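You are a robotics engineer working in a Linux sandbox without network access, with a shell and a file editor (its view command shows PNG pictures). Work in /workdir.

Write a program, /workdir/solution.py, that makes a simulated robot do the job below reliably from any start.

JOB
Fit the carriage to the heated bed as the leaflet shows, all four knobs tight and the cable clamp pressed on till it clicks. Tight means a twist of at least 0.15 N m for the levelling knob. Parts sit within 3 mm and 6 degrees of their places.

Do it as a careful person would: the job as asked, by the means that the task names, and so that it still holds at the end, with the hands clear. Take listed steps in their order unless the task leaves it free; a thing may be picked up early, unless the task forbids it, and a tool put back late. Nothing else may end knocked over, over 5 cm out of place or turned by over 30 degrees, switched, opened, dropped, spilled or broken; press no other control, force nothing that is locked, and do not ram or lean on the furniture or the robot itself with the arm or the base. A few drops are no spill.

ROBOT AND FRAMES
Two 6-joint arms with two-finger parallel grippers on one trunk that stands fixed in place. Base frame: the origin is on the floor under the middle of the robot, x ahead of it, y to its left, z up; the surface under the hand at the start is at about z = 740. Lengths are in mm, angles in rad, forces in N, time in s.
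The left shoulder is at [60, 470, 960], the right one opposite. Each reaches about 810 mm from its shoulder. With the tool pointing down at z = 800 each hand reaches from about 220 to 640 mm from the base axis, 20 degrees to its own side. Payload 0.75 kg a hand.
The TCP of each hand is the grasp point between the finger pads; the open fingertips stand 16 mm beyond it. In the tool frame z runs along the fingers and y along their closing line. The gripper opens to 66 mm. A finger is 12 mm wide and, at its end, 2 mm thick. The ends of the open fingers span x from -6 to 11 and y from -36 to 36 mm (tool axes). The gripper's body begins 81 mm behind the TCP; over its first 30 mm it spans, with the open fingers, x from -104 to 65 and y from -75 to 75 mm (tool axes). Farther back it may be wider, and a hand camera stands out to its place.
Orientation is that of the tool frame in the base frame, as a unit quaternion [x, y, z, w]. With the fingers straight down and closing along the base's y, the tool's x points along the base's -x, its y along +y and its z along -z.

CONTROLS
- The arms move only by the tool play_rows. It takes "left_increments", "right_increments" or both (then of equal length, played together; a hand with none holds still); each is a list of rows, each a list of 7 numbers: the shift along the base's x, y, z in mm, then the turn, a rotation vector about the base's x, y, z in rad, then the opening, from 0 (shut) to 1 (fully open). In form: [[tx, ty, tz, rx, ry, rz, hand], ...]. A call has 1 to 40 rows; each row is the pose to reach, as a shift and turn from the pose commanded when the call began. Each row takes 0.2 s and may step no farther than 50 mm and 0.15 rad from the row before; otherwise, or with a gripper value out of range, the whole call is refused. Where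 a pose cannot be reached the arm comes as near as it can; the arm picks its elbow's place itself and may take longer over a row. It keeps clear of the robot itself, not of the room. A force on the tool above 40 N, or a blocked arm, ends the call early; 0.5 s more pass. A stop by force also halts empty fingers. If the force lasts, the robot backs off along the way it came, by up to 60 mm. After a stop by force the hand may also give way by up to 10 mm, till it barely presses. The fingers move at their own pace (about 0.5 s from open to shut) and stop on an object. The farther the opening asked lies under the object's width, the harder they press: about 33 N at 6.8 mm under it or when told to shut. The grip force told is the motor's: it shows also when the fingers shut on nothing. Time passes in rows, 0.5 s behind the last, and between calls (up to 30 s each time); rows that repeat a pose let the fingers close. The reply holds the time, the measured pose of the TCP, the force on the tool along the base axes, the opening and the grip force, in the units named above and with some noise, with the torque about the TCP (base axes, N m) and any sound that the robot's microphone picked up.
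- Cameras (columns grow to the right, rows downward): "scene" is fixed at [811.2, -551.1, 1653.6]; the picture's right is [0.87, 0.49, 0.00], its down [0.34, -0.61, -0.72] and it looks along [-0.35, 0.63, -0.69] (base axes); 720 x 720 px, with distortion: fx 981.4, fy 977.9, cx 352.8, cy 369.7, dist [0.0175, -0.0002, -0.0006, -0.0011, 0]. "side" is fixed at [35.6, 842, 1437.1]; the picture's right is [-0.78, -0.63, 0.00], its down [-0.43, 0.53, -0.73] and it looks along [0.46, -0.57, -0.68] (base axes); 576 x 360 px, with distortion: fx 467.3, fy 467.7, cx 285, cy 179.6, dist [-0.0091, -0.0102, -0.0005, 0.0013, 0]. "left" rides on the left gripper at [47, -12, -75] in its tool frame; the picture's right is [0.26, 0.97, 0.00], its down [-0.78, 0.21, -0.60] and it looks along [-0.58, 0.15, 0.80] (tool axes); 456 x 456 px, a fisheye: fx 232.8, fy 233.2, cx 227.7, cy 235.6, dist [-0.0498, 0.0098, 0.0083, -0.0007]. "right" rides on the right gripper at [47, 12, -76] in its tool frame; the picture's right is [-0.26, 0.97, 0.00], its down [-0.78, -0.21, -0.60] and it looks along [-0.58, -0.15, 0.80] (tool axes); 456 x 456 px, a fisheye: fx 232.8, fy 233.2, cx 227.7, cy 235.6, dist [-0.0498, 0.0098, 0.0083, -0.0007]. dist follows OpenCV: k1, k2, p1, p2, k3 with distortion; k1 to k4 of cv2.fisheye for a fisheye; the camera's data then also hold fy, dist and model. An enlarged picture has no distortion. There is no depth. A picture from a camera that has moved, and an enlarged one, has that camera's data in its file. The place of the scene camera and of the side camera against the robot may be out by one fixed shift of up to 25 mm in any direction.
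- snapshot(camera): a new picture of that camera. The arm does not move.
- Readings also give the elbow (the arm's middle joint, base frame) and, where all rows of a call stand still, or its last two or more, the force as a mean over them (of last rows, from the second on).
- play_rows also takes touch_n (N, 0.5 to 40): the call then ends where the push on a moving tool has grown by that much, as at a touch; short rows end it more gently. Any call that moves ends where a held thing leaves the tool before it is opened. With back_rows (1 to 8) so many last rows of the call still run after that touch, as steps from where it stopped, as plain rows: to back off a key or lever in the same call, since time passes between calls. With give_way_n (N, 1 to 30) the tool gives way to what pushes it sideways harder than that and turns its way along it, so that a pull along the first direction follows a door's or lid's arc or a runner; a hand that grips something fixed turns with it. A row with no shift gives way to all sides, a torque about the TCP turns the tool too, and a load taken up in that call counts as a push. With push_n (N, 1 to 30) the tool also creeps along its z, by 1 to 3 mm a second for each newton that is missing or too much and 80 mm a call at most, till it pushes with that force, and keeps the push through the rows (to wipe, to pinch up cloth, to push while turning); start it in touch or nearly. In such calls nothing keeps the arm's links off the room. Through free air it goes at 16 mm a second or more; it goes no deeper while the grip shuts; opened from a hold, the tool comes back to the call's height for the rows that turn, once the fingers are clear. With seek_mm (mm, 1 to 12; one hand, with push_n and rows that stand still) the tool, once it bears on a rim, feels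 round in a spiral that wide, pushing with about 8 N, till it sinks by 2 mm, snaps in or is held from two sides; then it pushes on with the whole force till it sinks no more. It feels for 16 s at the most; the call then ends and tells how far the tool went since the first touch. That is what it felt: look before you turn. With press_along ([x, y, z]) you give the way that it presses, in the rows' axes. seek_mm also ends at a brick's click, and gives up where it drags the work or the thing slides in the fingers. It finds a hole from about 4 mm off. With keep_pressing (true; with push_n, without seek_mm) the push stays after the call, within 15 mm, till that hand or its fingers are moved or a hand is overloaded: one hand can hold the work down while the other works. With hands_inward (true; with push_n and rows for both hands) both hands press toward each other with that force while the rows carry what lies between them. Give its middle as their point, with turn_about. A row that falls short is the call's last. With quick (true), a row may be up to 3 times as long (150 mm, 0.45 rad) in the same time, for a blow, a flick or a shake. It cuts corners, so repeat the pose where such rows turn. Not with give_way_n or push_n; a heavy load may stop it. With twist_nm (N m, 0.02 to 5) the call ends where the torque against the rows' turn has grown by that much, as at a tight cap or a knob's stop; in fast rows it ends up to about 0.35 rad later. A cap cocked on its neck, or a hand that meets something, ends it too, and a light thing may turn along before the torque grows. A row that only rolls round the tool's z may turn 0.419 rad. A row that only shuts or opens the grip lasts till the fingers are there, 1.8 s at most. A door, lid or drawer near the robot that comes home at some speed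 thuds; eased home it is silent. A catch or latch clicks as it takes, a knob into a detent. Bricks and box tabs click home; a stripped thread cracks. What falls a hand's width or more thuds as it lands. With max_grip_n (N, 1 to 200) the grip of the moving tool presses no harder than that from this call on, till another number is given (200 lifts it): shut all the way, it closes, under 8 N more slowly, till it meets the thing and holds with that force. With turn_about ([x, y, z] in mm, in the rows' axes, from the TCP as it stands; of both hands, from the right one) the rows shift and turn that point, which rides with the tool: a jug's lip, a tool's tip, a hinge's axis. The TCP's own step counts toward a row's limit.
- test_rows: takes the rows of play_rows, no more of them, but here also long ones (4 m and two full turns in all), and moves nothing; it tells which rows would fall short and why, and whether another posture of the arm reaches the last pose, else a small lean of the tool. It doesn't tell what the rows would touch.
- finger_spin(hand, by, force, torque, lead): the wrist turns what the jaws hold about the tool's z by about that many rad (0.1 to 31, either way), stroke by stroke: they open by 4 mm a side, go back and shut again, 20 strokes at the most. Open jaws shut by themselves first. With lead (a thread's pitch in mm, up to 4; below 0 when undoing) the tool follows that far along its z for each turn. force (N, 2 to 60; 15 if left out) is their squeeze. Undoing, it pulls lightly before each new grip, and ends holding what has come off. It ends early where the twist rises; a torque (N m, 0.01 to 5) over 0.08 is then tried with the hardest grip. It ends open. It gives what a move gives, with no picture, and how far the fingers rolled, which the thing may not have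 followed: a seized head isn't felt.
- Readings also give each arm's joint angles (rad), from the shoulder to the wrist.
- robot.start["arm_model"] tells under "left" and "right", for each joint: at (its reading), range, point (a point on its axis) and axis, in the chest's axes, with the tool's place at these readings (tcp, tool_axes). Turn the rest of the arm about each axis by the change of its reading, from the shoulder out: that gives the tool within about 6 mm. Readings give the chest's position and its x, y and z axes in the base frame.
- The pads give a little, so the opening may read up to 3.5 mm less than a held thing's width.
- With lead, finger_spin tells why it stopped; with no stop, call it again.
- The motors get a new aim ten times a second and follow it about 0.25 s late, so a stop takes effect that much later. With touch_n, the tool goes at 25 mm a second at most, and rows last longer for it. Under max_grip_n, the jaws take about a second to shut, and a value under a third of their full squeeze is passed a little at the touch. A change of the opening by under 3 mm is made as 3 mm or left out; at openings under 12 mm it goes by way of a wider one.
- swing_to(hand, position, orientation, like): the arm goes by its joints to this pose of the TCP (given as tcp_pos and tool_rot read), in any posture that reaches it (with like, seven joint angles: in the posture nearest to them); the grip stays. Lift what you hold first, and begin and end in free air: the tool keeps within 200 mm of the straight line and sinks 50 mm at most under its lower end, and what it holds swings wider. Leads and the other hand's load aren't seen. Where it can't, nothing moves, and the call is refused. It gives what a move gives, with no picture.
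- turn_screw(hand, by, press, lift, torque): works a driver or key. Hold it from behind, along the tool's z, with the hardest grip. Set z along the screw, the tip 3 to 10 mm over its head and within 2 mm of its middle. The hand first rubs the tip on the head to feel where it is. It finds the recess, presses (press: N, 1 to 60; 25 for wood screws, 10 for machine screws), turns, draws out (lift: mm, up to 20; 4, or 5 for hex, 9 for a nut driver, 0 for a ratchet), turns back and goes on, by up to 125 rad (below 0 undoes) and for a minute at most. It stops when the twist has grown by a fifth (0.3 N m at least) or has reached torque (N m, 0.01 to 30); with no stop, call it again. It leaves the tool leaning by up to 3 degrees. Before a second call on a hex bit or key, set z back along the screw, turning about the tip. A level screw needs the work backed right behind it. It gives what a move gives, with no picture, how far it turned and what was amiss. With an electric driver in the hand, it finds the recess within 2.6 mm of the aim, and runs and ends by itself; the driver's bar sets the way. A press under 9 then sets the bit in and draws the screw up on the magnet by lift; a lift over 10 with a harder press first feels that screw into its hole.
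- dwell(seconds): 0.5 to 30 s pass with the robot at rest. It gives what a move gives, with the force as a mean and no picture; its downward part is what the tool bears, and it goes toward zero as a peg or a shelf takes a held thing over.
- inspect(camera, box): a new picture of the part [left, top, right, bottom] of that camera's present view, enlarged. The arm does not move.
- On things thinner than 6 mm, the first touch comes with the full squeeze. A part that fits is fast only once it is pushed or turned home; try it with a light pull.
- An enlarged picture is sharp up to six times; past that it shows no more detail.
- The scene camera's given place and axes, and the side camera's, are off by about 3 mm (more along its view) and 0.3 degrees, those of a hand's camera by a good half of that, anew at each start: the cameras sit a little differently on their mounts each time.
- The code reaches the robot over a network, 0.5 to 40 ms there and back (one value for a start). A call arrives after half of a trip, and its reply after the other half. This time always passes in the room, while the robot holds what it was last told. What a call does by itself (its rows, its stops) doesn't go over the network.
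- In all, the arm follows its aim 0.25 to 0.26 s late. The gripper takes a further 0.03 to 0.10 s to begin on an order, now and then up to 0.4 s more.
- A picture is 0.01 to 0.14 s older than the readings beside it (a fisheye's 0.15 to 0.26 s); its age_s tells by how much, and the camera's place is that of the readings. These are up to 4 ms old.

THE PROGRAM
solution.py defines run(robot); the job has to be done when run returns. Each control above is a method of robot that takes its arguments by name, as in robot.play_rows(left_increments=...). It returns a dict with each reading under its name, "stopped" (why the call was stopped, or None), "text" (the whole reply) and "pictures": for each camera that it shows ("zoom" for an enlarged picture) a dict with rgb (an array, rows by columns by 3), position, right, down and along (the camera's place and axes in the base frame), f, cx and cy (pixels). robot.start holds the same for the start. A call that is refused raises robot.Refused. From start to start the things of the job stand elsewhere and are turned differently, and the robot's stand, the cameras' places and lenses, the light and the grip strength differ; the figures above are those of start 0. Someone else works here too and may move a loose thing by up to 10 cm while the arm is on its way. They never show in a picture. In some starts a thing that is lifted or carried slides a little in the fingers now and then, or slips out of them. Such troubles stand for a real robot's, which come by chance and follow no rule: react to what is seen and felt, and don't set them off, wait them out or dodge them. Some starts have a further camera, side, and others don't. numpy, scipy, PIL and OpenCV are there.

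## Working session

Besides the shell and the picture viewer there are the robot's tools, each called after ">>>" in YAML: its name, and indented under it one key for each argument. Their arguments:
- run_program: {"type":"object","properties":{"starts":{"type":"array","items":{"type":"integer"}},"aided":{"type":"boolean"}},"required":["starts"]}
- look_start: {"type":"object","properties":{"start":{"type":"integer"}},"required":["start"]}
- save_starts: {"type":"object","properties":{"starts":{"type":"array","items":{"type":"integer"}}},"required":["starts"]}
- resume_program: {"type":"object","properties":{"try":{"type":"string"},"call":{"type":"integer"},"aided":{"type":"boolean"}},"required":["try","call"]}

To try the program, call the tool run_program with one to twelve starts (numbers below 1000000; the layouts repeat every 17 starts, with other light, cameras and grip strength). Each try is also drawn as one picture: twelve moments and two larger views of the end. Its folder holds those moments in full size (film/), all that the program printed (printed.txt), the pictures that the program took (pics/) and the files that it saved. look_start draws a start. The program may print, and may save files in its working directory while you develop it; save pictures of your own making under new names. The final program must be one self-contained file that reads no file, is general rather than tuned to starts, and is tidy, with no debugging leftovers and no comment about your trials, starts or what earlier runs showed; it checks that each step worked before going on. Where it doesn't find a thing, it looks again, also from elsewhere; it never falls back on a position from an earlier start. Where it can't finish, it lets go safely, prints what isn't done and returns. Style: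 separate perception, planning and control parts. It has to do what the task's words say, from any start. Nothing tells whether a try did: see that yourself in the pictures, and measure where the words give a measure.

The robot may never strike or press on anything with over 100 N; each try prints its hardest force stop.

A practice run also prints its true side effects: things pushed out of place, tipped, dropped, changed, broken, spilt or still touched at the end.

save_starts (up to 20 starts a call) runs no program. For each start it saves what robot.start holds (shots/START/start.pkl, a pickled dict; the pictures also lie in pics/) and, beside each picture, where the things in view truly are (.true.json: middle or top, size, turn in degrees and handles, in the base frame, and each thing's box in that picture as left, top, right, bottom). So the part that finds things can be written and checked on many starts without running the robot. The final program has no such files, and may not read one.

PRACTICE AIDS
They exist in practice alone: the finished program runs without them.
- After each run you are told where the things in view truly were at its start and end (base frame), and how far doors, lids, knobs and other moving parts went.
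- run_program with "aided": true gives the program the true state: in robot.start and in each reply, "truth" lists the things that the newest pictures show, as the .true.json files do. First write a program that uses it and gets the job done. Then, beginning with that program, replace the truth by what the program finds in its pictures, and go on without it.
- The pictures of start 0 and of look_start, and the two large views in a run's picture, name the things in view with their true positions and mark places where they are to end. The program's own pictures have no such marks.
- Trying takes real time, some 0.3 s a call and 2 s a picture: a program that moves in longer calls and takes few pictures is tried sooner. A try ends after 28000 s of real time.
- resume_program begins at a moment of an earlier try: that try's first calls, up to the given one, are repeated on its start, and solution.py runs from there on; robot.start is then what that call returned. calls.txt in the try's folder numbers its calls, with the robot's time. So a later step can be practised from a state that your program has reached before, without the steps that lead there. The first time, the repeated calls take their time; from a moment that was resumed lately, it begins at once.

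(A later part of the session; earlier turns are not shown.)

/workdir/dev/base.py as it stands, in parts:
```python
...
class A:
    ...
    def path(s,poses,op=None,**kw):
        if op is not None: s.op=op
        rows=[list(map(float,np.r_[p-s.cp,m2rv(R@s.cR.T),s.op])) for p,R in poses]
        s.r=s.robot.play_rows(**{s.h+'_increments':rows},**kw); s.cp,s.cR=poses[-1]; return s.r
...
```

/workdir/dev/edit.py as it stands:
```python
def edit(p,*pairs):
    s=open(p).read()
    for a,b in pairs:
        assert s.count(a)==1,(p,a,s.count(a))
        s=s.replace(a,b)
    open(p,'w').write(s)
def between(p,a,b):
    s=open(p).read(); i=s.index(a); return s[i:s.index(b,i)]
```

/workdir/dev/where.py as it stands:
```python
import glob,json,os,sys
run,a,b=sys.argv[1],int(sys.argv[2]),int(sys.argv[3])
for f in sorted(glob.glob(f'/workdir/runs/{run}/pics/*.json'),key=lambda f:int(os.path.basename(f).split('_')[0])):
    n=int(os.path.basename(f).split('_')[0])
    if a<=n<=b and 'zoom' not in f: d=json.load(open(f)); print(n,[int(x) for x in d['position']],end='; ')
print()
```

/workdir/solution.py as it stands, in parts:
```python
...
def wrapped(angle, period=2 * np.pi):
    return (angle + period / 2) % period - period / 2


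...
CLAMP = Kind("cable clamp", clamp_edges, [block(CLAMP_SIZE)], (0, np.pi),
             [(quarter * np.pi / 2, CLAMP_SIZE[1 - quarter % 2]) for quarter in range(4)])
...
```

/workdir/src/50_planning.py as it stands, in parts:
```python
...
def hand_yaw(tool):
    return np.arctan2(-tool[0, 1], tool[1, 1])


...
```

```bash
cd /workdir && cat src/50_planning.py src/60_arm.py
```

```text
# =============================================================================
# Planning: where the hand goes
# =============================================================================

CRUISE = 60.0  # over the table, for whatever travels
ROOM = 8.0  # that the hand likes to have round it
LET_GO = 1.5  # over its seat, a part is let go
STROKE = 2.75  # of the roll joint, either way

Grasp = namedtuple("Grasp", "tool opening width tilt")


def hand_yaw(tool):
    return np.arctan2(-tool[0, 1], tool[1, 1])


def cruising(tool, load=None):
    """The pose over `tool` at which the fingers and their load pass above everything."""
    points = np.array([[0, 0, FINGERTIP]]) if load is None else load.points
    return shifted(tool, (TABLE + CRUISE - apply(tool, points)[:, 2].min()) * UP)


def clearance(tool, opening, bodies):
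    points = apply(tool, hand_points(opening))
    return gap(points, bodies), points[:, 2].min() - TABLE


def crowding(tool, opening, bodies):
    """What it costs to come so close to the bodies; no price is enough for touching them or the table."""
    room, floor = clearance(tool, opening, bodies)
    return np.inf if room < 0.5 or floor < -1.5 else (max(0.0, ROOM - room) / ROOM) ** 2


def reaches(arm, tool, spare=3.0):
    """Whether the arm gets to a pose and to the cruising height above it, with some mm to spare."""
    outward = np.r_[(tool[:2, 3] - arm.chain.shoulder[:2]), 0]
    further = shifted(tool, spare * outward / length(outward))
    return all(arm.posture(shifted(further, height * UP)) is not None for height in (CRUISE, 0))


def gripping(part, yaw, tilt=0.0, tips=None):
    """The tool's pose with the middle of its pads on the part."""
    pads = apply(part.pose, ((part.kind.tips if tips is None else tips) + 6) * UP)
    height = FINGERTIP * np.cos(tilt) + 6 * np.sin(tilt) - 6
    return hand(pads + height * UP - 9 * np.sin(tilt) * about_z(yaw)[:, 0], yaw, tilt)


def plan_grasps(arm, part, bench, steepest):
    """The ways to take a part, best first: upright, clear of its neighbours, and with little turning."""
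    bodies, options = bench.bodies(but=part), []
    for turn, width in part.kind.grips:
        yaw = yaw_of(part.pose) + turn
        for tilt in np.arange(0, steepest + 0.01, 0.05):
            tool = gripping(part, yaw, tilt)
            if reaches(arm, tool):
                turning = abs(wrapped(yaw - hand_yaw(arm.tool)))
                for play, price in ((10, 0),) if part.kind is CARRIAGE else ((15, 0), (9, 0.3)):
                    cost = tilt + price + 0.08 * turning + crowding(tool, width + play, bodies)
                    options.append((cost, Grasp(tool, width + play, width, tilt)))
                break
    return [grasp for cost, grasp in sorted(options, key=lambda option: option[0]) if np.isfinite(cost)]


def plan_seat(arm, load, opening, step, bench):
    """The held part's pose on its seat (bed frame), turned so that the camera is over the bed; or None."""
    bodies, options = bench.bodies(), []
    for turn in step.kind.turns:
        seat = pose(step.seat, about_z(turn))
        tool = bench.bed @ seat @ inverse(load.pose)
        outward = tool[:3, 0] @ bench.bed[:3, :2] @ seat[:2, 3] / (length(seat[:2, 3]) + 1)
        if outward < 0.35 and reaches(arm, tool) and abs(arm.posture(tool)[5]) < STROKE:
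            options.append((0.3 * outward + crowding(shifted(tool, LET_GO * UP), opening, bodies), seat))
    cost, seat = min(options, key=lambda option: option[0], default=(np.inf, None))
    return seat if np.isfinite(cost) else None


def plan_fetch(arm, part, step, bench):
    """A grasp with which the part can also be fitted, or None. What leans has to be laid flat first."""
    if lean_of(part.pose) > LEANING:
        return None
    for grasp in plan_grasps(arm, part, bench, 0.45 if part.kind in (SPACER, KNOB) else 0.3)[:6]:
        load = Part(part.kind, inverse(grasp.tool) @ part.pose)
        if plan_seat(arm, load, grasp.opening, step, bench) is not None:
            return grasp
    return None


def plan_spot(arm, builder, load, opening, bench):
    """A free place near the hand where its load can stand, and be taken from straight above by the builder."""
    here, bodies, spots = arm.tool @ load.pose, bench.bodies(), []
    for x in np.arange(290, 560, 15):
        for y in np.arange(-110, 590, 15):
            part = Part(load.kind, standing([x, y], yaw_of(here)))
            room = gap(part.points, bodies)
            if room > 8 and part.points[:, 0].min() > 275:
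                spots.append((length(part.place - here[:3, 3]) + 10 * max(0.0, 40 - room), part))
    for _, part in sorted(spots, key=lambda spot: spot[0]):
        if reaches(builder, gripping(part, 0.0), spare=12):
            for turn in (0, 0.4, -0.4, 0.8, -0.8):
                spot = part.pose @ pose(axes=about_z(turn))
                tool = spot @ inverse(load.pose)
                lift = max(0.0, 1 - clearance(tool, opening, [])[1]) * UP
                if reaches(arm, tool) and crowding(shifted(tool, lift), opening, bodies) < 0.1:
                    return shifted(spot, lift)
    return None


def plan_route(arm, target, load, bench):
    """Waypoints: up to the cruising height, across, and down. The hand turns well away from the leaflet."""
    first, last = (max(tool, cruising(tool, load), key=lambda way: way[2, 3]) for tool in (arm.tool, target))
    for back in (0, 50, 100, 150):
        ends = [shifted(tool, [min(0.0, max(-back, 400 - tool[0, 3])), 0, 0]) for tool in (first, last)]
        way = arm.straight_way(*ends, np.linspace(0, 1, 14))
        rooms = [gap(apply(tool, hand_points(FULL_OPENING)), bench.leaflet) for tool in way]
        if min(rooms) >= min(rooms[0] - 3, rooms[-1] - 3, 25):
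            break
    route = [arm.tool, first, *ends, last, target]
    return [tool for before, tool in zip(route, route[1:]) if length(difference(tool, before) * LEVER) > 4]


def plan_stroke(arm, knob, opening, tips, bodies):
    """The longest range of the roll joint over which the open hand stays clear round a knob."""
    joints = arm.posture(gripping(knob, 0.0, tips=tips))
    if joints is None:
        return None
    best = run = []
    for roll in np.linspace(-STROKE, STROKE, 23):
        free = clearance(arm.calibration.tool(np.r_[joints[:5], roll]), opening, bodies)[0] > 0
        run = run + [roll] if free else []
        best = max(best, run, key=len)
    return (best[0], best[-1]) if len(best) > 4 else None


def plan_sights(arm, view, bed, count):
    """Poses that show the bed well, in postures as unlike one another as can be."""
    marks = bed_edges(UP)[::12, POINT]
    options = []
    for x in np.arange(290, bed[0, 3] + 61, 70):
        for y in bed[1, 3] + np.arange(-320, 241, 80):
            for z, yaw, tilt in ((z, yaw, tilt) for z in (130, 210) for yaw in ALL_ROUND[::2] for tilt in (0, 0.4)):
                tool = hand([x, y, TABLE + z], yaw, tilt)
                placed = inverse(tool @ arm.calibration.mount) @ bed
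                if length(placed[:3, 3]) < 430 and view.shows(apply(placed, marks)).mean() > 0.6:
                    joints = arm.posture(tool)
                    if joints is not None and abs(joints[5]) < STROKE:
                        options.append((joints * [1, 1, 1, 1, 1, 0.6], length(placed[:3, 3]), tool))
    chosen = []
    for _ in range(min(count, len(options))):
        taken = [arm.joints * [1, 1, 1, 1, 1, 0.6]] + [option[0] for option in chosen]
        chosen.append(max(options, key=lambda option: length(option[0] - taken).min() / option[1]))
    return [tool for joints, _, tool in sorted(chosen, key=lambda option: option[0][5])]


# =============================================================================
# Control: one arm
# =============================================================================

# A joint rests off its command by its sag, give or take its friction (rad).
# The shoulder's sag and friction also grow with the reach (rad per mm).
SAG, REACH_SAG = np.array([0, 0, -7, 0, 0, 0]) * 1e-3, -50e-6
FRICTION, REACH_FRICTION = np.array([3, 8.5, 7, 2, 4, 3]) * 1e-3, 23e-6
SHOULDER_STIFFNESS, ELBOW_STIFFNESS = 206e3, 330e3
STEERING = [1, 3, 4, 5]
PACE = 1.2


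class Trouble(Exception):
    """A step did not work; it may be tried again."""


class Arm:
    """An arm that is steered by where its tool truly is. Its `load` is placed in the tool frame."""

    def __init__(self, robot, side):
        self.robot, self.side = robot, side
        start = robot.start
        chest = pose(start["chest position"], np.array(start["chest axes"], float).T)
        self.chain = Chain(start["arm_model"][side], chest)
        self.heard = []
        self._read(start)
        self.aim = self.chain.forward(self.joints)
        self.calibration = Calibration(self.chain, inverse(self.aim) @ camera_pose(start["pictures"][side]))
        self.calibrated = False
        self.lens = View(start["pictures"][side], np.eye(4))
        self.opening = FULL_OPENING
        self.load = self.grasp = None

    # Readings

    def _read(self, reply):
        """Take in a reply; the tool's finer reading refines the rounded joint angles."""
        self.reply, self.rested = reply, False
        self.width = reply[self.side + "_grip_width"]
        if reply.get("heard"):
            self.heard.append(str(reply["heard"]))
        joints = np.array(reply[self.side + "_joint angles"])[JOINTS]
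        told = pose(reply[self.side + "_tcp_pos"], Rotation.from_quat(reply[self.side + "_tool_rot"]).as_matrix())
        tool, slopes = self.chain.slopes(joints)
        sigmas = np.array([0.05] * 3 + [6e-4] * 3 + [3e-4] * 6)
        self.joints = joints + np.linalg.lstsq(np.vstack([slopes, np.eye(6)]) / sigmas[:, None],
                                               np.r_[difference(told, tool), np.zeros(6)] / sigmas, rcond=None)[0]

    @property
    def snapped(self):
        return any("snap" in sound for sound in self.heard)

    @property
    def tool(self):
        return self.calibration.tool(self.joints)

    @property
    def held(self):
        return Part(self.load.kind, self.tool @ self.load.pose)

    @property
    def lag(self):
        return self.chain.solve(self.aim, self.joints) - self.joints

    def usual_lag(self, joints, way=0):
        """The lag with which the joints come to rest after moving each its `way`."""
        reach = self.chain.reach(joints) * np.eye(6)[1]
        return SAG + REACH_SAG * reach + way * (FRICTION + REACH_FRICTION * reach)

    @property
    def bearing_down(self):
        """How hard (N) the tool bears on something, by the shoulder's lag; the force readings are much noisier."""
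        return (self.lag - self.usual_lag(self.joints, 1))[1] * SHOULDER_STIFFNESS / self.chain.reach(self.joints)

    def posture(self, target):
        return self.calibration.posture(target)

    def _joints_for(self, target):
        """Like `posture`, but also at the edge of the arm's range, next to where it stands."""
        joints = self.posture(target)
        return self.calibration.solve(target, self.joints) if joints is None else joints

    def straight_way(self, first, last, shares):
        """Poses on the line between two poses, turning as the joints do."""
        start, end = self._joints_for(first), self._joints_for(last)
        return [pose(first[:3, 3] + share * (last[:3, 3] - first[:3, 3]),
                     self.calibration.tool(start + share * (end - start))[:3, :3]) for share in shares]

    # Pictures

    @property
    def camera(self):
        return self.calibration.camera(self.joints)

    def _rest(self):
        if not self.rested:
            self._read(self.robot.dwell(seconds=0.5))
        self.rested = True

    def _view(self, picture, fingers):
        blockers = carried(inverse(self.calibration.mount), finger_bodies(self.width)) if fingers else []
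        return View(picture, self.camera, blockers)

    def look(self):
        self._rest()
        return self._view(self.robot.snapshot(camera=self.side)["pictures"][self.side], True)

    def look_closely(self, points, fingers=True):
        """An enlargement of the part of the picture that holds `points`."""
        self._rest()
        pixels = np.clip(self.lens.pixels(apply(inverse(self.camera), points)), 0, self.lens.size)
        half = np.clip(0.6 * np.ptp(pixels, axis=0).max(), 38, 150)
        middle = np.clip((pixels.min(0) + pixels.max(0)) / 2, half, self.lens.size - half)
        area = [int(value) for value in np.r_[middle - half, middle + half]]
        return self._view(self.robot.inspect(camera=self.side, box=area)["pictures"]["zoom"], fingers)

    # Motion

    def _order(self, control, **arguments):
        try:
            self._read(control(**arguments))
        except self.robot.Refused as refusal:
            raise Trouble(f"the robot refused a move: {refusal}") from refusal

    def play(self, aims, **options):
        """Command poses, in the motors' own terms. Tells whether all were played."""
        for first in range(0, len(aims), 40):
            rows = [[*map(float, difference(aim, self.aim)), float(self.opening / FULL_OPENING)]
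                    for aim in aims[first:first + 40]]
            self._order(self.robot.play_rows, **{self.side + "_increments": rows}, **options)
            self.aim = aims[first:first + 40][-1]
            if self.reply["stopped"] or "out of reach" in self.reply["text"]:
                self.relax()
                return False
        return True

    def swing(self, joints):
        """Command the joints themselves; rows are followed less exactly, and only add to the last command."""
        aim = self.chain.forward(joints)
        self._order(self.robot.swing_to, hand=self.side, position=aim[:3, 3].tolist(),
                    orientation=Rotation.from_matrix(aim[:3, :3]).as_quat().tolist(),
                    like=np.insert(joints, 2, 0.0).tolist())
        self.aim = aim

    def relax(self):
        """Command the pose that the arm stands in."""
        try:
            self.swing(self.joints + self.usual_lag(self.joints))
        except Trouble:
            self.aim = self.chain.forward(self.joints)

    def move(self, target, speed=150.0):
        """Go straight to `target` through free air, starting and stopping gently."""
        joints, lag = self.joints, self.lag
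        change = self._joints_for(target) - joints
        way = np.clip(change / 0.01, -1, 1)
        end_lag = lag + np.abs(way) * (self.usual_lag(joints + change, np.sign(way)) - lag)
        distance, turn = length(target[:3, 3] - self.tool[:3, 3]), np.abs(change) @ [1, 0.4, 0.4, 1, 0.4, 1]
        count = int(1.6 * max(distance / (0.2 * speed), turn / 0.13)) + 2
        shares = (1 - np.cos(np.linspace(0, np.pi, count + 1)[1:])) / 2
        aims = []
        for share, waypoint in zip(shares, self.straight_way(self.tool, target, shares)):
            joints = self.calibration.solve(waypoint, joints)
            aims.append(self.chain.forward(joints + lag + np.sqrt(share) * (end_lag - lag)))
        if not self.play(aims + aims[-1:]):
            raise Trouble("the arm was stopped on its way")

    def nudge(self, step):
        """Shift and turn the command by a small step."""
        step = np.r_[step, np.zeros(6 - len(step))]
        rows = int(max(length(step[:3]) / 2.5, length(step[3:]) / 0.05)) + 1
        aims = [moved(self.aim, step * (row + 1) / rows) for row in range(rows)]
        if not self.play(aims + aims[-1:]):
            raise Trouble("the arm met something")

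    def settle(self, target, across, upright=1.0, turn=0.015):
        """Sink to `target` down a narrowing funnel, in steps small enough for the joints' friction."""
        for attempt in range(30):
            error = difference(target, self.tool)
            off, height, twist, slack = length(error[:2]), -error[2], length(error[3:]), max(1, attempt / 12)
            if off < across * slack and twist < turn * slack and -upright * slack - 1 < height < upright * slack:
                return
            step = 0.5 * error
            step[:2] *= off > 0.6 * across
            step[3:] *= twist > 0.6 * turn
            step[2] *= height < -upright - 1 or (height > upright and off < across * slack + 0.25 * height)
            self.nudge(np.clip(step, -8, 8))
        raise Trouble("the hand does not get to its place")

    def load_slopes(self, joints):
        """The load's shift along x, y and z, and its yaw, by each joint."""
        tool, slopes = self.chain.slopes(joints + self.calibration.offsets)
        return np.vstack([slopes[:3] + np.cross(slopes[3:].T, tool[:3, :3] @ self.load.place).T, slopes[5]])

    def above(self, place, height):
        """The tool's pose from which the shoulder alone sinks the load by `height` to `place`."""
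        joints = self._joints_for(place @ inverse(self.load.pose))
        return self.calibration.tool(joints + np.eye(6)[1] * height / self.load_slopes(joints)[2, 1])

    def thread(self, entry, depth):
        """Bring the load `depth` mm past `entry`. Tells whether it got there without bearing on anything.

        A joint that starts to move does so with a jump. So the shoulder alone
        lowers the load, and the wrist, whose jumps count least, steers it.
        """
        lever = self.load.kind.radius if len(self.load.kind.turns) < 3 else 0.0
        for attempt in range(90):
            error = difference(entry, self.held.pose)[[0, 1, 2, 5]]
            height = -error[2]
            if height <= -depth or self.bearing_down > (4 if height < 2.5 else 7):
                return height <= -depth
            slopes = self.load_slopes(self.joints)[:, STEERING]
            steps = np.linalg.solve(slopes, error * [1, 1, height > 0, lever > 0])
            misses = np.abs(steps[1:]) * np.r_[length(slopes[:2, 1:3].T), 0.7 * lever]
            slack = max(1.0, attempt / 25)
            lag = self.lag
            if height < 0 or length(misses) < 0.5 * slack + 0.2 * max(0.0, height - 3):
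                lag[1] -= PACE / slopes[2, 0]
            lag[3:] += np.clip(0.6 * steps[1:], -0.006, 0.006) * (misses > 0.28 * slack)
            self.swing(self.joints + np.r_[lag[:3], np.clip(lag[3:], -0.018, 0.018)])
        raise Trouble("the hand does not get to its place")

    def lower(self, to, pace=PACE):
        """Sink the load steadily till it is at `to` or bears on something."""
        for _ in range(40):
            error, force = difference(to, self.held.pose), self.bearing_down
            if error[2] >= 0 or force > 6:
                return
            self.nudge(np.r_[np.clip(0.25 * error[:2], -0.4, 0.4) * (force < 2), -pace])

    def press(self, force):
        """Bear straight down with about this force (N). A lowered aim would push outward too, and drag the work."""
        torques = -force * self.chain.slopes(self.joints)[1][2]
        twists = np.r_[0, torques[1] / SHOULDER_STIFFNESS, torques[2] / ELBOW_STIFFNESS, 0, 0, 0]
        self.swing(self.joints + self.usual_lag(self.joints, np.sign(twists)) + twists)

    def roll(self, to, pace=0.4, **options):
        """Turn only the last joint. Tells whether it got there."""
        by = self.joints[5] + self.lag[5] - to
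        count = int(abs(by) / pace) + 1
        aims = [self.aim @ pose(axes=about_z(by * (row + 1) / count)) for row in range(count)]
        return self.play(aims + aims[-1:], **options)

    def wind(self, twist, limit):
        """Turn the last joint on by small steps till it meets this twist (N m) or `limit`. Returns the most it met."""
        joints, readings, most = self.joints + self.lag, [], 0.0
        while most < twist and joints[5] > limit:
            joints[5] -= 0.025
            self.swing(joints)
            readings.append(-self.tool[:3, 2] @ self.reply[self.side + "_ft_torque"])
            most = max(most, sum(readings[-4:]) / 4)
        self.relax()
        return most

    def set_opening(self, opening, **options):
        self.opening = float(np.clip(opening, 0, FULL_OPENING))
        self.play([self.aim] * 3, **options)
```

```bash
cd /workdir && cat src/25_parts.py; python3 dev/where.py 049_start132 70 200; ls dev dev/versions; cat build.sh
```

```text
# =============================================================================
# The parts, the steps, and what is known about the table
# =============================================================================

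class Kind:
    """A sort of part.

    `solids` bound it. `turns` are the yaws that leave it the same, `grips` the
    hand's yaws on it with the width there, `tips` the height of the fingertips
    above its underside, and `squeeze` the most it is gripped with (N).
    """

    def __init__(self, name, edges, solids, turns, grips, tips=4.0, squeeze=200):
        self.name, self.edges, self.turns = name, edges, turns
        self.grips, self.tips, self.squeeze = grips, tips, squeeze
        self.points = np.vstack(solids)
        self.bodies = [hull(solid) for solid in solids]
        self.height = self.points[:, 2].max()
        self.radius = length(self.points[:, :2]).max()


ALL_ROUND = np.arange(24) * np.pi / 12
CARRIAGE_ARMS = [box([-113, -11, 0], [113, 11, PLATE]) @ about_z(angle) for angle in (np.pi / 4, -np.pi / 4)]

CLAMP = Kind("cable clamp", clamp_edges, [block(CLAMP_SIZE)], (0, np.pi),
             [(quarter * np.pi / 2, CLAMP_SIZE[1 - quarter % 2]) for quarter in range(4)])
SPACER = Kind("spacer", spacer_edges, [drum(SPACER_RADIUS, 0, SPACER_HEIGHT)], ALL_ROUND,
              [(yaw, 2 * SPACER_RADIUS) for yaw in ALL_ROUND], squeeze=14)
CARRIAGE = Kind("carriage", carriage_edges, [box([-44, -44, 0], [44, 44, PLATE])] + CARRIAGE_ARMS + CARRIAGE_BLOCKS,
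                (0,), [(yaw, HANDLE_SIZE[0]) for yaw in (np.pi / 2, -np.pi / 2)], tips=10.0)
KNOB = Kind("knob", knob_edges, [drum(KNOB_RADIUS + 0.6, KNOB_HUB, KNOB_HEIGHT), drum(6, 0, KNOB_HUB)], ALL_ROUND,
            [(yaw, 2 * KNOB_RADIUS) for yaw in ALL_ROUND])
SMALL_KINDS = (CLAMP, SPACER, KNOB)
FASTENERS = (CLAMP, KNOB)

BED_BODIES = [hull(box([-BED_HALF, -BED_HALF, 0], [BED_HALF, BED_HALF, BED_TOP]))]
BED_FITTINGS = [hull(box([-15, 52, 0], [15, 117, PIN_TIP + 1]))] + [hull(drum(3, 0, STUD_TIP) + stud) for stud in STUDS]

# A part's place on the bed, and the height of the pins or studs that it goes over.
Step = namedtuple("Step", "kind seat tip")
STEPS = ([Step(CLAMP, tuple(CLAMP_SITE), PIN_TIP)]
         + [Step(SPACER, tuple(stud + BED_TOP * UP), STUD_TIP) for stud in STUDS]
         + [Step(CARRIAGE, (0, 0, CARRIAGE_SEAT), STUD_TIP)]
         + [Step(KNOB, tuple(stud + KNOB_SEAT * UP), STUD_TIP) for stud in STUDS])


class Part:
    def __init__(self, kind, where):
        self.kind, self.pose = kind, where

    @property
    def place(self):
        return self.pose[:3, 3]

    @property
    def points(self):
        return apply(self.pose, self.kind.points)

    @property
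    def bodies(self):
        return carried(self.pose, self.kind.bodies)


class Bench:
    """The bed with the steps fitted to it, the loose parts, and the leaflet's body."""

    def __init__(self):
        self.bed = None
        self.fitted, self.loose, self.leaflet = [], [], []

    def seated(self, step):
        return Part(step.kind, self.bed @ pose(step.seat))

    def offset(self, part, step):
        """How far a part is from a step's seat, in the bed's axes."""
        return apply(inverse(self.bed), part.place) - step.seat

    def fittings(self, but=None):
        """The bodies on the bed, in its own frame."""
        return BED_FITTINGS + [body for step in self.fitted if step is not but
                               for body in carried(pose(step.seat), step.kind.bodies)]

    def on_bed(self, but=None):
        return carried(self.bed, self.fittings(but))

    def bed_edges(self, eye):
        """The bed's edges that show past what is on it."""
        edges = bed_edges(eye)
        return edges[unhidden(edges[:, POINT], eye, self.fittings())]

    def bodies(self, but=None):
        """Everything that a hand must keep clear of, except one part or step."""
        loose = [body for part in self.loose if part is not but for body in part.bodies]
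        return carried(self.bed, BED_BODIES) + self.on_bed(but) + loose + self.leaflet

    def spares(self, kind):
        return [part for part in self.loose if part.kind is kind]


71 [284, 57, 1022]; 77 [462, 92, 880]; 81 [323, 480, 1024]; 85 [375, 165, 985]; 90 [283, 57, 1022]; 94 [510, 92, 851]; 132 [418, 42, 889]; 154 [512, 262, 907]; 167 [512, 263, 853]; 191 [509, 264, 837]; 196 [510, 264, 887]; 198 [511, 264, 888]; 
dev:
base.py
bedfit.pkl
common.py
d1.pkl
d10.pkl
d11.pkl
d4.pkl
d7.pkl
d9.pkl
e1.py
e10.py
e11.py
e12.py
e13.py
e14.py
e15.py
e16.py
e17.py
e18.py
e19.py
e2.py
e3.py
e4.py
e5.py
e6.py
e7.py
e8.py
e9.py
edit.py
fit.py
fit2.py
hooks.py
hooks_rec.py
hooks_vis.py
load.py
m_011_start16.pkl
m_011_start3.pkl
mk_drop.sh
opt.py
opt2.py
pics.py
plot.py
rect.py
src_v1
t1.py
t10.py
t11.py
t12.py
t13.py
t14.py
t15.py
t16.py
t17.py
t18.py
t19.py
t2.py
t20.py
t21.py
t22.py
t23.py
t24.py
t25.py
t26.py
t27.py
t28.py
t29.py
t3.py
t30.py
t31.py
t32.py
t33.py
t34.py
t35.py
t36.py
t37.py
t38.py
t39.py
t4.py
t40.py
t41.py
t42.py
t43.py
t44.py
t45.py
t46.py
t47.py
t48.py
t49.py
t5.py
t50.py
t51.py
t52.py
t53.py
t6.py
t60.py
t61.py
t62.py
t63.py
t64.py
t65.py
t66.py
t7.py
t70.py
t71.py
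t72.py
t73.py
t74.py
t75.py
t76.py
t77.py
t78.py
t79.py
t8.py
t80.py
t9.py
versions
where.py
x_common.py
x_drop.py
x_snag.py
x_twist.py

dev/versions:
v1.py
v2.py
v3.py
v4.py
#!/bin/sh
# build.sh            -> final solution;  build.sh a.py b.py -> with dev files appended
cd /workdir && cat src/*.py "$@" > solution.py && python3 -m py_compile solution.py && rm -rf __pycache__ && wc -l solution.py
```

```bash
cd /workdir && cat src/30_finding.py
```

```text
# =============================================================================
# Perception: finding things
# =============================================================================

# The part of the table that belongs to this job; another kit lies to its right.
AREA_LOW, AREA_HIGH = np.array([230.0, -225.0]), np.array([800.0, 720.0])

Colours = namedtuple("Colours", "yellow red orange blue table white")
Blob = namedtuple("Blob", "middle yaw long wide whole")


def colour_masks(rgb):
    logs = np.log(cv2.GaussianBlur(rgb, (0, 0), 0.8) + 8)
    red, blue = logs[..., 0] - logs[..., 1], logs[..., 2] - logs[..., 1]
    lit, cool = rgb.max(-1) > 35, blue - red
    table = lit & (cool > 0.2) & (red < 0)
    usual = min(np.median(cool[table]), 0.55) if table.any() else 0.45
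    bright = np.median(logs[..., 1][table]) if table.any() else 4.8
    warm = lit & (red > 0.3)
    return Colours(yellow=lit & (blue < -0.55) & (red < 0.3),
                   red=warm & (blue > -0.4 * red), orange=warm & (blue <= -0.4 * red),
                   blue=table & (cool > usual + 0.27), table=table,
                   white=(np.abs(cool) < 0.2) & (logs[..., 1] > bright + 0.25))


def blobs(view, mask, z):
    """The patches of a mask, laid onto level `z`, that lie in the job's area."""
    count, labels = cv2.connectedComponents(mask.astype(np.uint8))
    found = []
    for label in np.nonzero(np.bincount(labels.ravel(), minlength=count) >= 14)[0][1:]:
        patch = labels == label
        outline = max(cv2.findContours(patch.astype(np.uint8), cv2.RETR_EXTERNAL, cv2.CHAIN_APPROX_NONE)[0], key=len)
        points = view.on_level(outline[:, 0].astype(float), z)
        middle, sides, angle = cv2.minAreaRect(points[:, :2].astype(np.float32))
        if (middle > AREA_LOW).all() and (middle < AREA_HIGH).all():
            yaw = np.radians(angle) + (sides[1] > sides[0]) * np.pi / 2
            whole = view.sees(points + 0.15 * (points - [*middle, z])).all()
            found.append((Blob(np.array(middle), yaw, max(sides), min(sides), whole), patch))
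    return found


def best_fit(fits):
    return max(fits, key=lambda fit: fit.count * fit.share, default=None)


def fit_bed(view, model, guess, doubt, lean):
    """The bed near `guess`. Its track repeats, so it only counts once the outline and label fit."""
    reaches = [reach for reach in (12, 8, 5, 3.5) if reach < 2 * doubt] + [2.5, 2.5, 1.5, 0.8]
    return fit_pose(view, model, guess, reaches, shift=doubt, lean=lean, spin=0.02 * doubt)


def find_bed(view, model, lean):
    """The bed, by its yellow label; `lean` is how far the camera may be tipped."""
    fits = []
    for label, _ in blobs(view, colour_masks(view.rgb).yellow, TABLE + BED_TOP):
        if 58 < label.long < 88 and 10 < label.wide < 28:
            for yaw in (label.yaw, label.yaw + np.pi):
                fit = fit_bed(view, model, standing(label.middle, yaw) @ pose([0, -LABEL_SITE[1], 0]), 10, lean)
                fits.append(fit_bed(view, model, fit.pose, 5, lean))
    best = best_fit(fits)
    return best if best and best.share > 0.6 and best.count > 120 else None


def fit_known_bed(view, model, bed):
    """The bed, seen by a camera that may be tipped: yellow patches near the label's place suggest which way."""
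    eye, label, guesses = view.pose[:3, 3], apply(bed, LABEL_SITE), [bed]
    for patch, _ in blobs(view, colour_masks(view.rgb).yellow, label[2]):
        if length(patch.middle - label[:2]) < 110:
            expected, seen = label - eye, np.r_[patch.middle, label[2]] - eye
            tip = rotation(np.cross(expected, seen) / length(expected) / length(seen))
            guesses.append(pose(eye, tip) @ shifted(bed, -eye))
    return best_fit([fit_bed(view, model, fit_bed(view, model, guess, 10, 0.05).pose, 3, 0.05) for guess in guesses])


def bearings_show(view, carriage):
    """How much darker the carriage is where its bearings should be than where none should."""
    spots = np.array([[-32, 23], [-32, -23], [-32, 30], [-32, -30], [32, 0]])
    here, there = (view.colours(view.project(apply(carriage, np.c_[sign * spots, np.full(5, 15.0)]))[None])
                   for sign in (1, -1))
    return there.mean() - here.mean()


def find_carriage(view, colours, lifts, lean):
    """The carriage, by its yellow handle, about one of `lifts` mm over the table and tipped by up to `lean`."""
    fits = []
    for lift in lifts:
        level = TABLE + lift + HANDLE_SIZE[2]
        for handle, _ in blobs(view, colours.yellow, level - 3):
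            if 18 < handle.long < 48 and handle.wide > 7 and view.sees(np.r_[handle.middle, level])[0]:
                for turn in np.radians(np.arange(-45, 45, 10)):
                    guess = shifted(standing(handle.middle, handle.yaw + turn), lift * UP)
                    fits.append(fit_pose(view, carriage_edges, guess, [9, 6, 4, 2, 1], 6, lean, 0.2))
    best = best_fit(fits)
    if not good(best, 0.5, 100):
        return None
    choices = [best.pose @ pose(axes=about_z(quarter * np.pi / 2)) for quarter in range(4)]
    facing = max(choices, key=lambda choice: bearings_show(view, choice))
    return fit_pose(view, carriage_edges, facing, [4, 2, 1], 3, lean)


def good(fit, share=0.55, count=25):
    return fit is not None and fit.share >= share and fit.count >= count


def fit_standing(view, kind, guess, doubt):
    """A part that stands about `doubt` mm from `guess`, whichever way its lobes or sides are turned."""
    turns = {KNOB: np.arange(4) * np.pi / 24, CLAMP: (0, 0.3, -0.3)}.get(kind, (0,))
    reaches = [reach for reach in (8, 5) if reach < 1.5 * doubt] + [3, 2, 1, 0.6]
    fits, lean = [], 0.1 if lean_of(guess) > LEANING else 0.004
    for start in [guess] + [shifted(guess, doubt * about_z(angle)[:, 0]) for angle in ALL_ROUND[::4]]:
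        fits += [fit_pose(view, kind.edges, start @ pose(axes=about_z(turn)), reaches, doubt, lean, 0.15)
                 for turn in turns]
        if good(best_fit(fits), 0.75):
            break
    return best_fit(fits)


def fit_held(view, kind, guess):
    """A part in the fingers, where it may have slid or tipped. They squeeze a spacer a little."""
    model = {SPACER: squeezed(spacer_edges, 0.96), CLAMP: seamed_clamp_edges}.get(kind, kind.edges)
    spin = 0.001 if kind is SPACER else 0.1
    fit = fit_pose(view, model, guess, [5, 3, 2, 1, 0.6], 3, 0.008 if kind is CARRIAGE else 0.03, spin)
    if good(fit, 0.7):
        return fit
    level = [about_z(angle)[:, 0] for angle in ALL_ROUND[::6]]
    slips = ([pose(-drop * UP, rotation(0.25 * axis)) for drop in (0, 5) for axis in level + [UP]]
             + [pose(5 * axis) for axis in level] + [pose(rise * UP) for rise in (5, 10, 15)])
    other = best_fit([fit_pose(view, model, guess @ slip, [5, 3, 2, 1, 0.6], 5, 0.15, spin) for slip in slips])
    return other if other.share > fit.share + 0.15 and other.count > fit.count else fit


def coloured(colours, kind):
    return {CLAMP: colours.blue, SPACER: colours.orange, KNOB: colours.red}[kind]


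def sighted_parts(view, colours):
    """Rough poses of the small parts whose colour and size show in a view."""
    parts = []
    for kind in SMALL_KINDS:
        level = TABLE + 0.6 * kind.height
        for blob, _ in blobs(view, coloured(colours, kind), level):
            near = length(np.r_[blob.middle, level] - view.pose[:3, 3]) < 480
            sized = blob.wide > 9 and 1.2 * kind.radius < blob.long < 2 * kind.radius + 35
            if near and sized and view.sees(np.r_[blob.middle, level])[0]:
                parts.append(Part(kind, standing(blob.middle, blob.yaw)))
    return parts


def shows_gone(view, colours, part):
    """Whether the view has a clear sight of a small part's place, and its colour is not there."""
    outline = view.project(part.points)
    if length(part.place - view.pose[:3, 3]) > 400 or not view.sees(part.points).all():
        return False
    inside = cv2.fillConvexPoly(np.zeros(view.size[::-1], np.uint8), cv2.convexHull(outline.astype(np.int32)), 1) > 0
    return coloured(colours, part.kind)[inside].mean() < 0.1


LEAFLET_SLOPE, LEAFLET_HEIGHT, LEAFLET_DEPTH, LEAFLET_WIDTH = 1.96, 265.0, 200.0, 420.0


def find_leaflet(views):
    """The leaflet's body, by its foot: the straight border between the table and the white card behind it."""
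    points = []
    for view in views:
        rgb, seen = view.from_above([700, 200, TABLE], 400, 2.0)
        colours = colour_masks(rgb)
        table, white = colours.table & seen, colours.white & seen
        rows, columns = np.nonzero(table[:, :-7] & table[:, 2:-5] & white[:, 5:-2] & ~table[:, 7:] & ~white[:, 3:-4])
        points.append(np.c_[300 + 2.0 * (columns + 4), -200 + 2.0 * rows])
    points = np.vstack(points)
    points = points[(points[:, 0] > 540) & (points[:, 0] < AREA_HIGH[0])]
    best = points[:0]
    for yaw in np.radians(np.arange(-30, 31)):
        depths = points @ about_z(yaw)[:2, 0]
        for depth in np.unique(np.round(depths / 2) * 2):
            near = np.abs(depths - depth) < 3.5
            best = points[near] if near.sum() > len(best) else best
    if len(best) < 40 or np.ptp(best[:, 1]) < 100:
        return []
    slope, offset = np.polyfit(best[:, 1], best[:, 0], 1)
    low, high = np.percentile(best[:, 1], [1, 99])
    middle = (low + high) / 2
    half = max(LEAFLET_WIDTH - (high - low) / 2, LEAFLET_WIDTH / 2 + 5)
    section = (0, 0), (LEAFLET_HEIGHT / LEAFLET_SLOPE, LEAFLET_HEIGHT), (LEAFLET_DEPTH, 0)
    wedge = hull([[x, y, z] for x, z in section for y in (-half, half)])
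    return carried(standing([offset + slope * middle, middle], -np.arctan(slope)), [wedge])
```

```bash
cd /workdir && sed -n 141,168p runs/049_start134/calls.txt | tr '\n' ';'; echo; ls runs/049_start134/film; cat > /tmp/probe.py <<'E'
def run(robot):
    print({k: robot.start[k] for k in ("right_tcp_pos", "right_grip_width", "right_ft_force") if k in robot.start})
    reply = robot.snapshot(camera="scene")
    for thing in reply.get("truth", []):
        if isinstance(thing, dict) and thing.get("name") in ("cable clamp", "silicone spacer"):
            print(thing["name"], thing["centre"], thing["yaw"])
    robot.snapshot(camera="right")
E
cp /tmp/probe.py solution.py
```

```text
141 248.6 s inspect;142 250.4 s play_rows;143 251.9 s play_rows;144 253.2 s play_rows;145 254.2 s play_rows;146 255.1 s play_rows;147 256.0 s play_rows;148 256.9 s play_rows;149 257.8 s play_rows;150 258.7 s play_rows;151 259.6 s play_rows;152 260.5 s play_rows;153 261.4 s play_rows;154 262.4 s play_rows;155 263.3 s play_rows;156 264.2 s play_rows;157 265.5 s play_rows;158 267.2 s play_rows;159 268.2 s dwell;160 268.2 s inspect;161 270.7 s play_rows;162 272.2 s play_rows;163 273.2 s play_rows;164 274.1 s play_rows;165 275.0 s play_rows;166 275.9 s play_rows;167 276.8 s play_rows;168 277.7 s play_rows;
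00_0s.png
01_45s.png
02_103s.png
03_159s.png
04_253s.png
05_354s.png
06_558s.png
07_766s.png
08_946s.png
09_1108s.png
10_1373s.png
11_1542s.png
```

>>> resume_program:
  try: "049_start134"
  call: 143
  aided: true

```text
start 134: the program ran to its end; ended at 252 s after 2 calls; force stops 0; side effects: none; picture: runs/050_start134/film.png
truly, at the start (base frame, mm): heated bed middle [413.0, 300.0, 758.0], turned -79.0 degrees; bed carriage middle [461.0, 560.0, 752.0], turned -108.0 degrees; silicone spacer middle [306.0, 114.0, 749.0], turned -102.0 degrees; silicone spacer middle [372.0, 70.0, 749.0], turned -86.0 degrees; silicone spacer middle [300.0, 33.0, 749.0], turned -85.0 degrees; silicone spacer middle [434.0, -12.0, 749.0], turned -97.0 degrees; cable clamp middle [534.0, -30.0, 747.0], turned -112.0 degrees; levelling knob middle [434.0, 120.0, 747.0], turned -78.0 degrees; levelling knob middle [428.0, 46.0, 747.0], turned -98.0 degrees; levelling knob middle [573.0, 188.0, 747.0], turned -89.0 degrees; levelling knob middle [507.0, 53.0, 747.0], turned -117.0 degrees; terminal block middle [370.0, -280.0, 750.0], turned -90.0 degrees; plug-in relay middle [370.0, -335.0, 751.0], turned -90.0 degrees; leaflet middle [785.0, 226.0, 873.0], turned -79.0 degrees
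truly, at the end (base frame, mm): heated bed middle [413.0, 300.0, 758.0], turned -79.0 degrees; bed carriage middle [461.0, 560.0, 752.0], turned -108.0 degrees; silicone spacer middle [306.0, 114.0, 749.0], turned -102.0 degrees; silicone spacer middle [372.0, 70.0, 749.0], turned -86.0 degrees; silicone spacer middle [300.0, 33.0, 749.0], turned -85.0 degrees; silicone spacer middle [434.0, -12.0, 749.0], turned -97.0 degrees; cable clamp middle [452.0, -32.0, 747.0], turned -112.0 degrees; levelling knob middle [434.0, 120.0, 747.0], turned -78.0 degrees; levelling knob middle [428.0, 46.0, 747.0], turned -98.0 degrees; levelling knob middle [573.0, 188.0, 747.0], turned -89.0 degrees; levelling knob middle [507.0, 53.0, 747.0], turned -117.0 degrees; terminal block middle [370.0, -280.0, 750.0], turned -90.0 degrees; plug-in relay middle [370.0, -335.0, 751.0], turned -90.0 degrees; main board middle [490.0, -370.0, 752.0], turned -90.0 degrees; plug-in relay middle [370.0, -390.0, 751.0], turned -90.0 degrees; leaflet middle [785.0, 226.0, 873.0], turned -79.0 degrees
{'right_tcp_pos': [450.0, -28.9, 773.5], 'right_grip_width': 51.1, 'right_ft_force': [2.4, 4.8, 5.0]}
silicone spacer [306.0, 114.0, 749.0] -102.0
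silicone spacer [372.0, 70.0, 749.0] -86.0
silicone spacer [300.0, 33.0, 749.0] -85.0
silicone spacer [434.0, -12.0, 749.0] -97.0
cable clamp [452.0, -32.0, 747.0] -112.0
```

```bash
cd /workdir && sed -n 88,126p runs/049_start134/calls.txt | tr '\n' ';'; echo; head -3 runs/049_start134/calls.txt
```

```text
88 153.0 s play_rows;89 154.0 s dwell;90 154.0 s snapshot;91 154.2 s inspect;92 158.9 s play_rows;93 159.9 s dwell;94 159.9 s snapshot;95 160.1 s inspect;96 162.8 s play_rows;97 163.8 s dwell;98 163.8 s snapshot;99 163.9 s inspect;100 169.5 s play_rows;101 170.5 s dwell;102 170.5 s snapshot;103 170.6 s inspect;104 179.5 s play_rows;105 181.0 s play_rows;106 182.0 s dwell;107 182.0 s snapshot;108 182.0 s inspect;109 183.4 s play_rows;110 185.2 s play_rows;111 186.7 s play_rows;112 188.2 s play_rows;113 189.5 s play_rows;114 190.4 s play_rows;115 191.3 s play_rows;116 192.6 s play_rows;117 193.4 s swing_to;118 194.7 s play_rows;119 196.2 s play_rows;120 204.2 s play_rows;121 209.7 s play_rows;122 210.7 s dwell;123 210.7 s snapshot;124 215.3 s play_rows;125 216.3 s dwell;126 216.3 s snapshot;
1 0.8 s swing_to
2 1.5 s swing_to
3 9.4 s play_rows
```

>>> resume_program:
  try: "049_start134"
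  call: 111
  aided: true

```text
start 134: the program ran to its end; ended at 187 s after 2 calls; force stops 0; side effects: none; picture: runs/051_start134/film.png
truly, at the start (base frame, mm): heated bed middle [413.0, 300.0, 758.0], turned -79.0 degrees; bed carriage middle [461.0, 560.0, 752.0], turned -108.0 degrees; silicone spacer middle [306.0, 114.0, 749.0], turned -102.0 degrees; silicone spacer middle [372.0, 70.0, 749.0], turned -86.0 degrees; silicone spacer middle [300.0, 33.0, 749.0], turned -85.0 degrees; silicone spacer middle [434.0, -12.0, 749.0], turned -97.0 degrees; cable clamp middle [534.0, -30.0, 747.0], turned -112.0 degrees; levelling knob middle [434.0, 120.0, 747.0], turned -78.0 degrees; levelling knob middle [428.0, 46.0, 747.0], turned -98.0 degrees; levelling knob middle [573.0, 188.0, 747.0], turned -89.0 degrees; levelling knob middle [507.0, 53.0, 747.0], turned -117.0 degrees; terminal block middle [370.0, -280.0, 750.0], turned -90.0 degrees; plug-in relay middle [370.0, -335.0, 751.0], turned -90.0 degrees; leaflet middle [785.0, 226.0, 873.0], turned -79.0 degrees
truly, at the end (base frame, mm): heated bed middle [413.0, 300.0, 758.0], turned -79.0 degrees; bed carriage middle [461.0, 560.0, 752.0], turned -108.0 degrees; silicone spacer middle [306.0, 114.0, 749.0], turned -102.0 degrees; silicone spacer middle [372.0, 70.0, 749.0], turned -86.0 degrees; silicone spacer middle [300.0, 33.0, 749.0], turned -85.0 degrees; silicone spacer middle [434.0, -12.0, 749.0], turned -97.0 degrees; cable clamp middle [452.0, -32.0, 747.0], turned -112.0 degrees; levelling knob middle [434.0, 120.0, 747.0], turned -78.0 degrees; levelling knob middle [428.0, 46.0, 747.0], turned -98.0 degrees; levelling knob middle [573.0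, 188.0, 747.0], turned -89.0 degrees; levelling knob middle [507.0, 53.0, 747.0], turned -117.0 degrees; terminal block middle [370.0, -280.0, 750.0], turned -90.0 degrees; plug-in relay middle [370.0, -335.0, 751.0], turned -90.0 degrees; leaflet middle [785.0, 226.0, 873.0], turned -79.0 degrees; plug-in relay middle [370.0, -390.0, 751.0], turned -90.0 degrees
{'right_tcp_pos': [535.3, -28.7, 786.0], 'right_grip_width': 30.8, 'right_ft_force': [2.2, 3.3, 5.5]}
silicone spacer [306.0, 114.0, 749.0] -102.0
silicone spacer [372.0, 70.0, 749.0] -86.0
silicone spacer [300.0, 33.0, 749.0] -85.0
silicone spacer [434.0, -12.0, 749.0] -97.0
cable clamp [452.0, -32.0, 747.0] -112.0
```

```bash
cd /workdir && python3 - <<'E'
import sys
sys.path.insert(0,'dev')
from edit import edit
edit('src/50_planning.py',
 ('''    """The ways to take a part, best first: upright, clear of its neighbours, and with little turning."""
''','''    """The ways to take a part, best first: upright, clear of its neighbours, and with little turning.

    The clamp goes on with the hand facing ahead, so the turn back to that counts too.
    """
'''),
 ('''                turning = abs(wrapped(yaw - hand_yaw(arm.tool)))
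''','''                turning = abs(wrapped(yaw - hand_yaw(arm.tool))) + abs(wrapped(yaw)) * (part.kind is CLAMP)
'''))
E
./build.sh && cp solution.py dev/versions/v5.py && diff dev/versions/v4.py solution.py; awk 'length>120' solution.py | wc -l; md5sum solution.py
```

```text
1798 solution.py
976c976,979
<     """The ways to take a part, best first: upright, clear of its neighbours, and with little turning."""
---
>     """The ways to take a part, best first: upright, clear of its neighbours, and with little turning.
> 
>     The clamp goes on with the hand facing ahead, so the turn back to that counts too.
>     """
983c986
<                 turning = abs(wrapped(yaw - hand_yaw(arm.tool)))
---
>                 turning = abs(wrapped(yaw - hand_yaw(arm.tool))) + abs(wrapped(yaw)) * (part.kind is CLAMP)
0
ccdeac7135fbce53ae12634adaadfa93  solution.py
```

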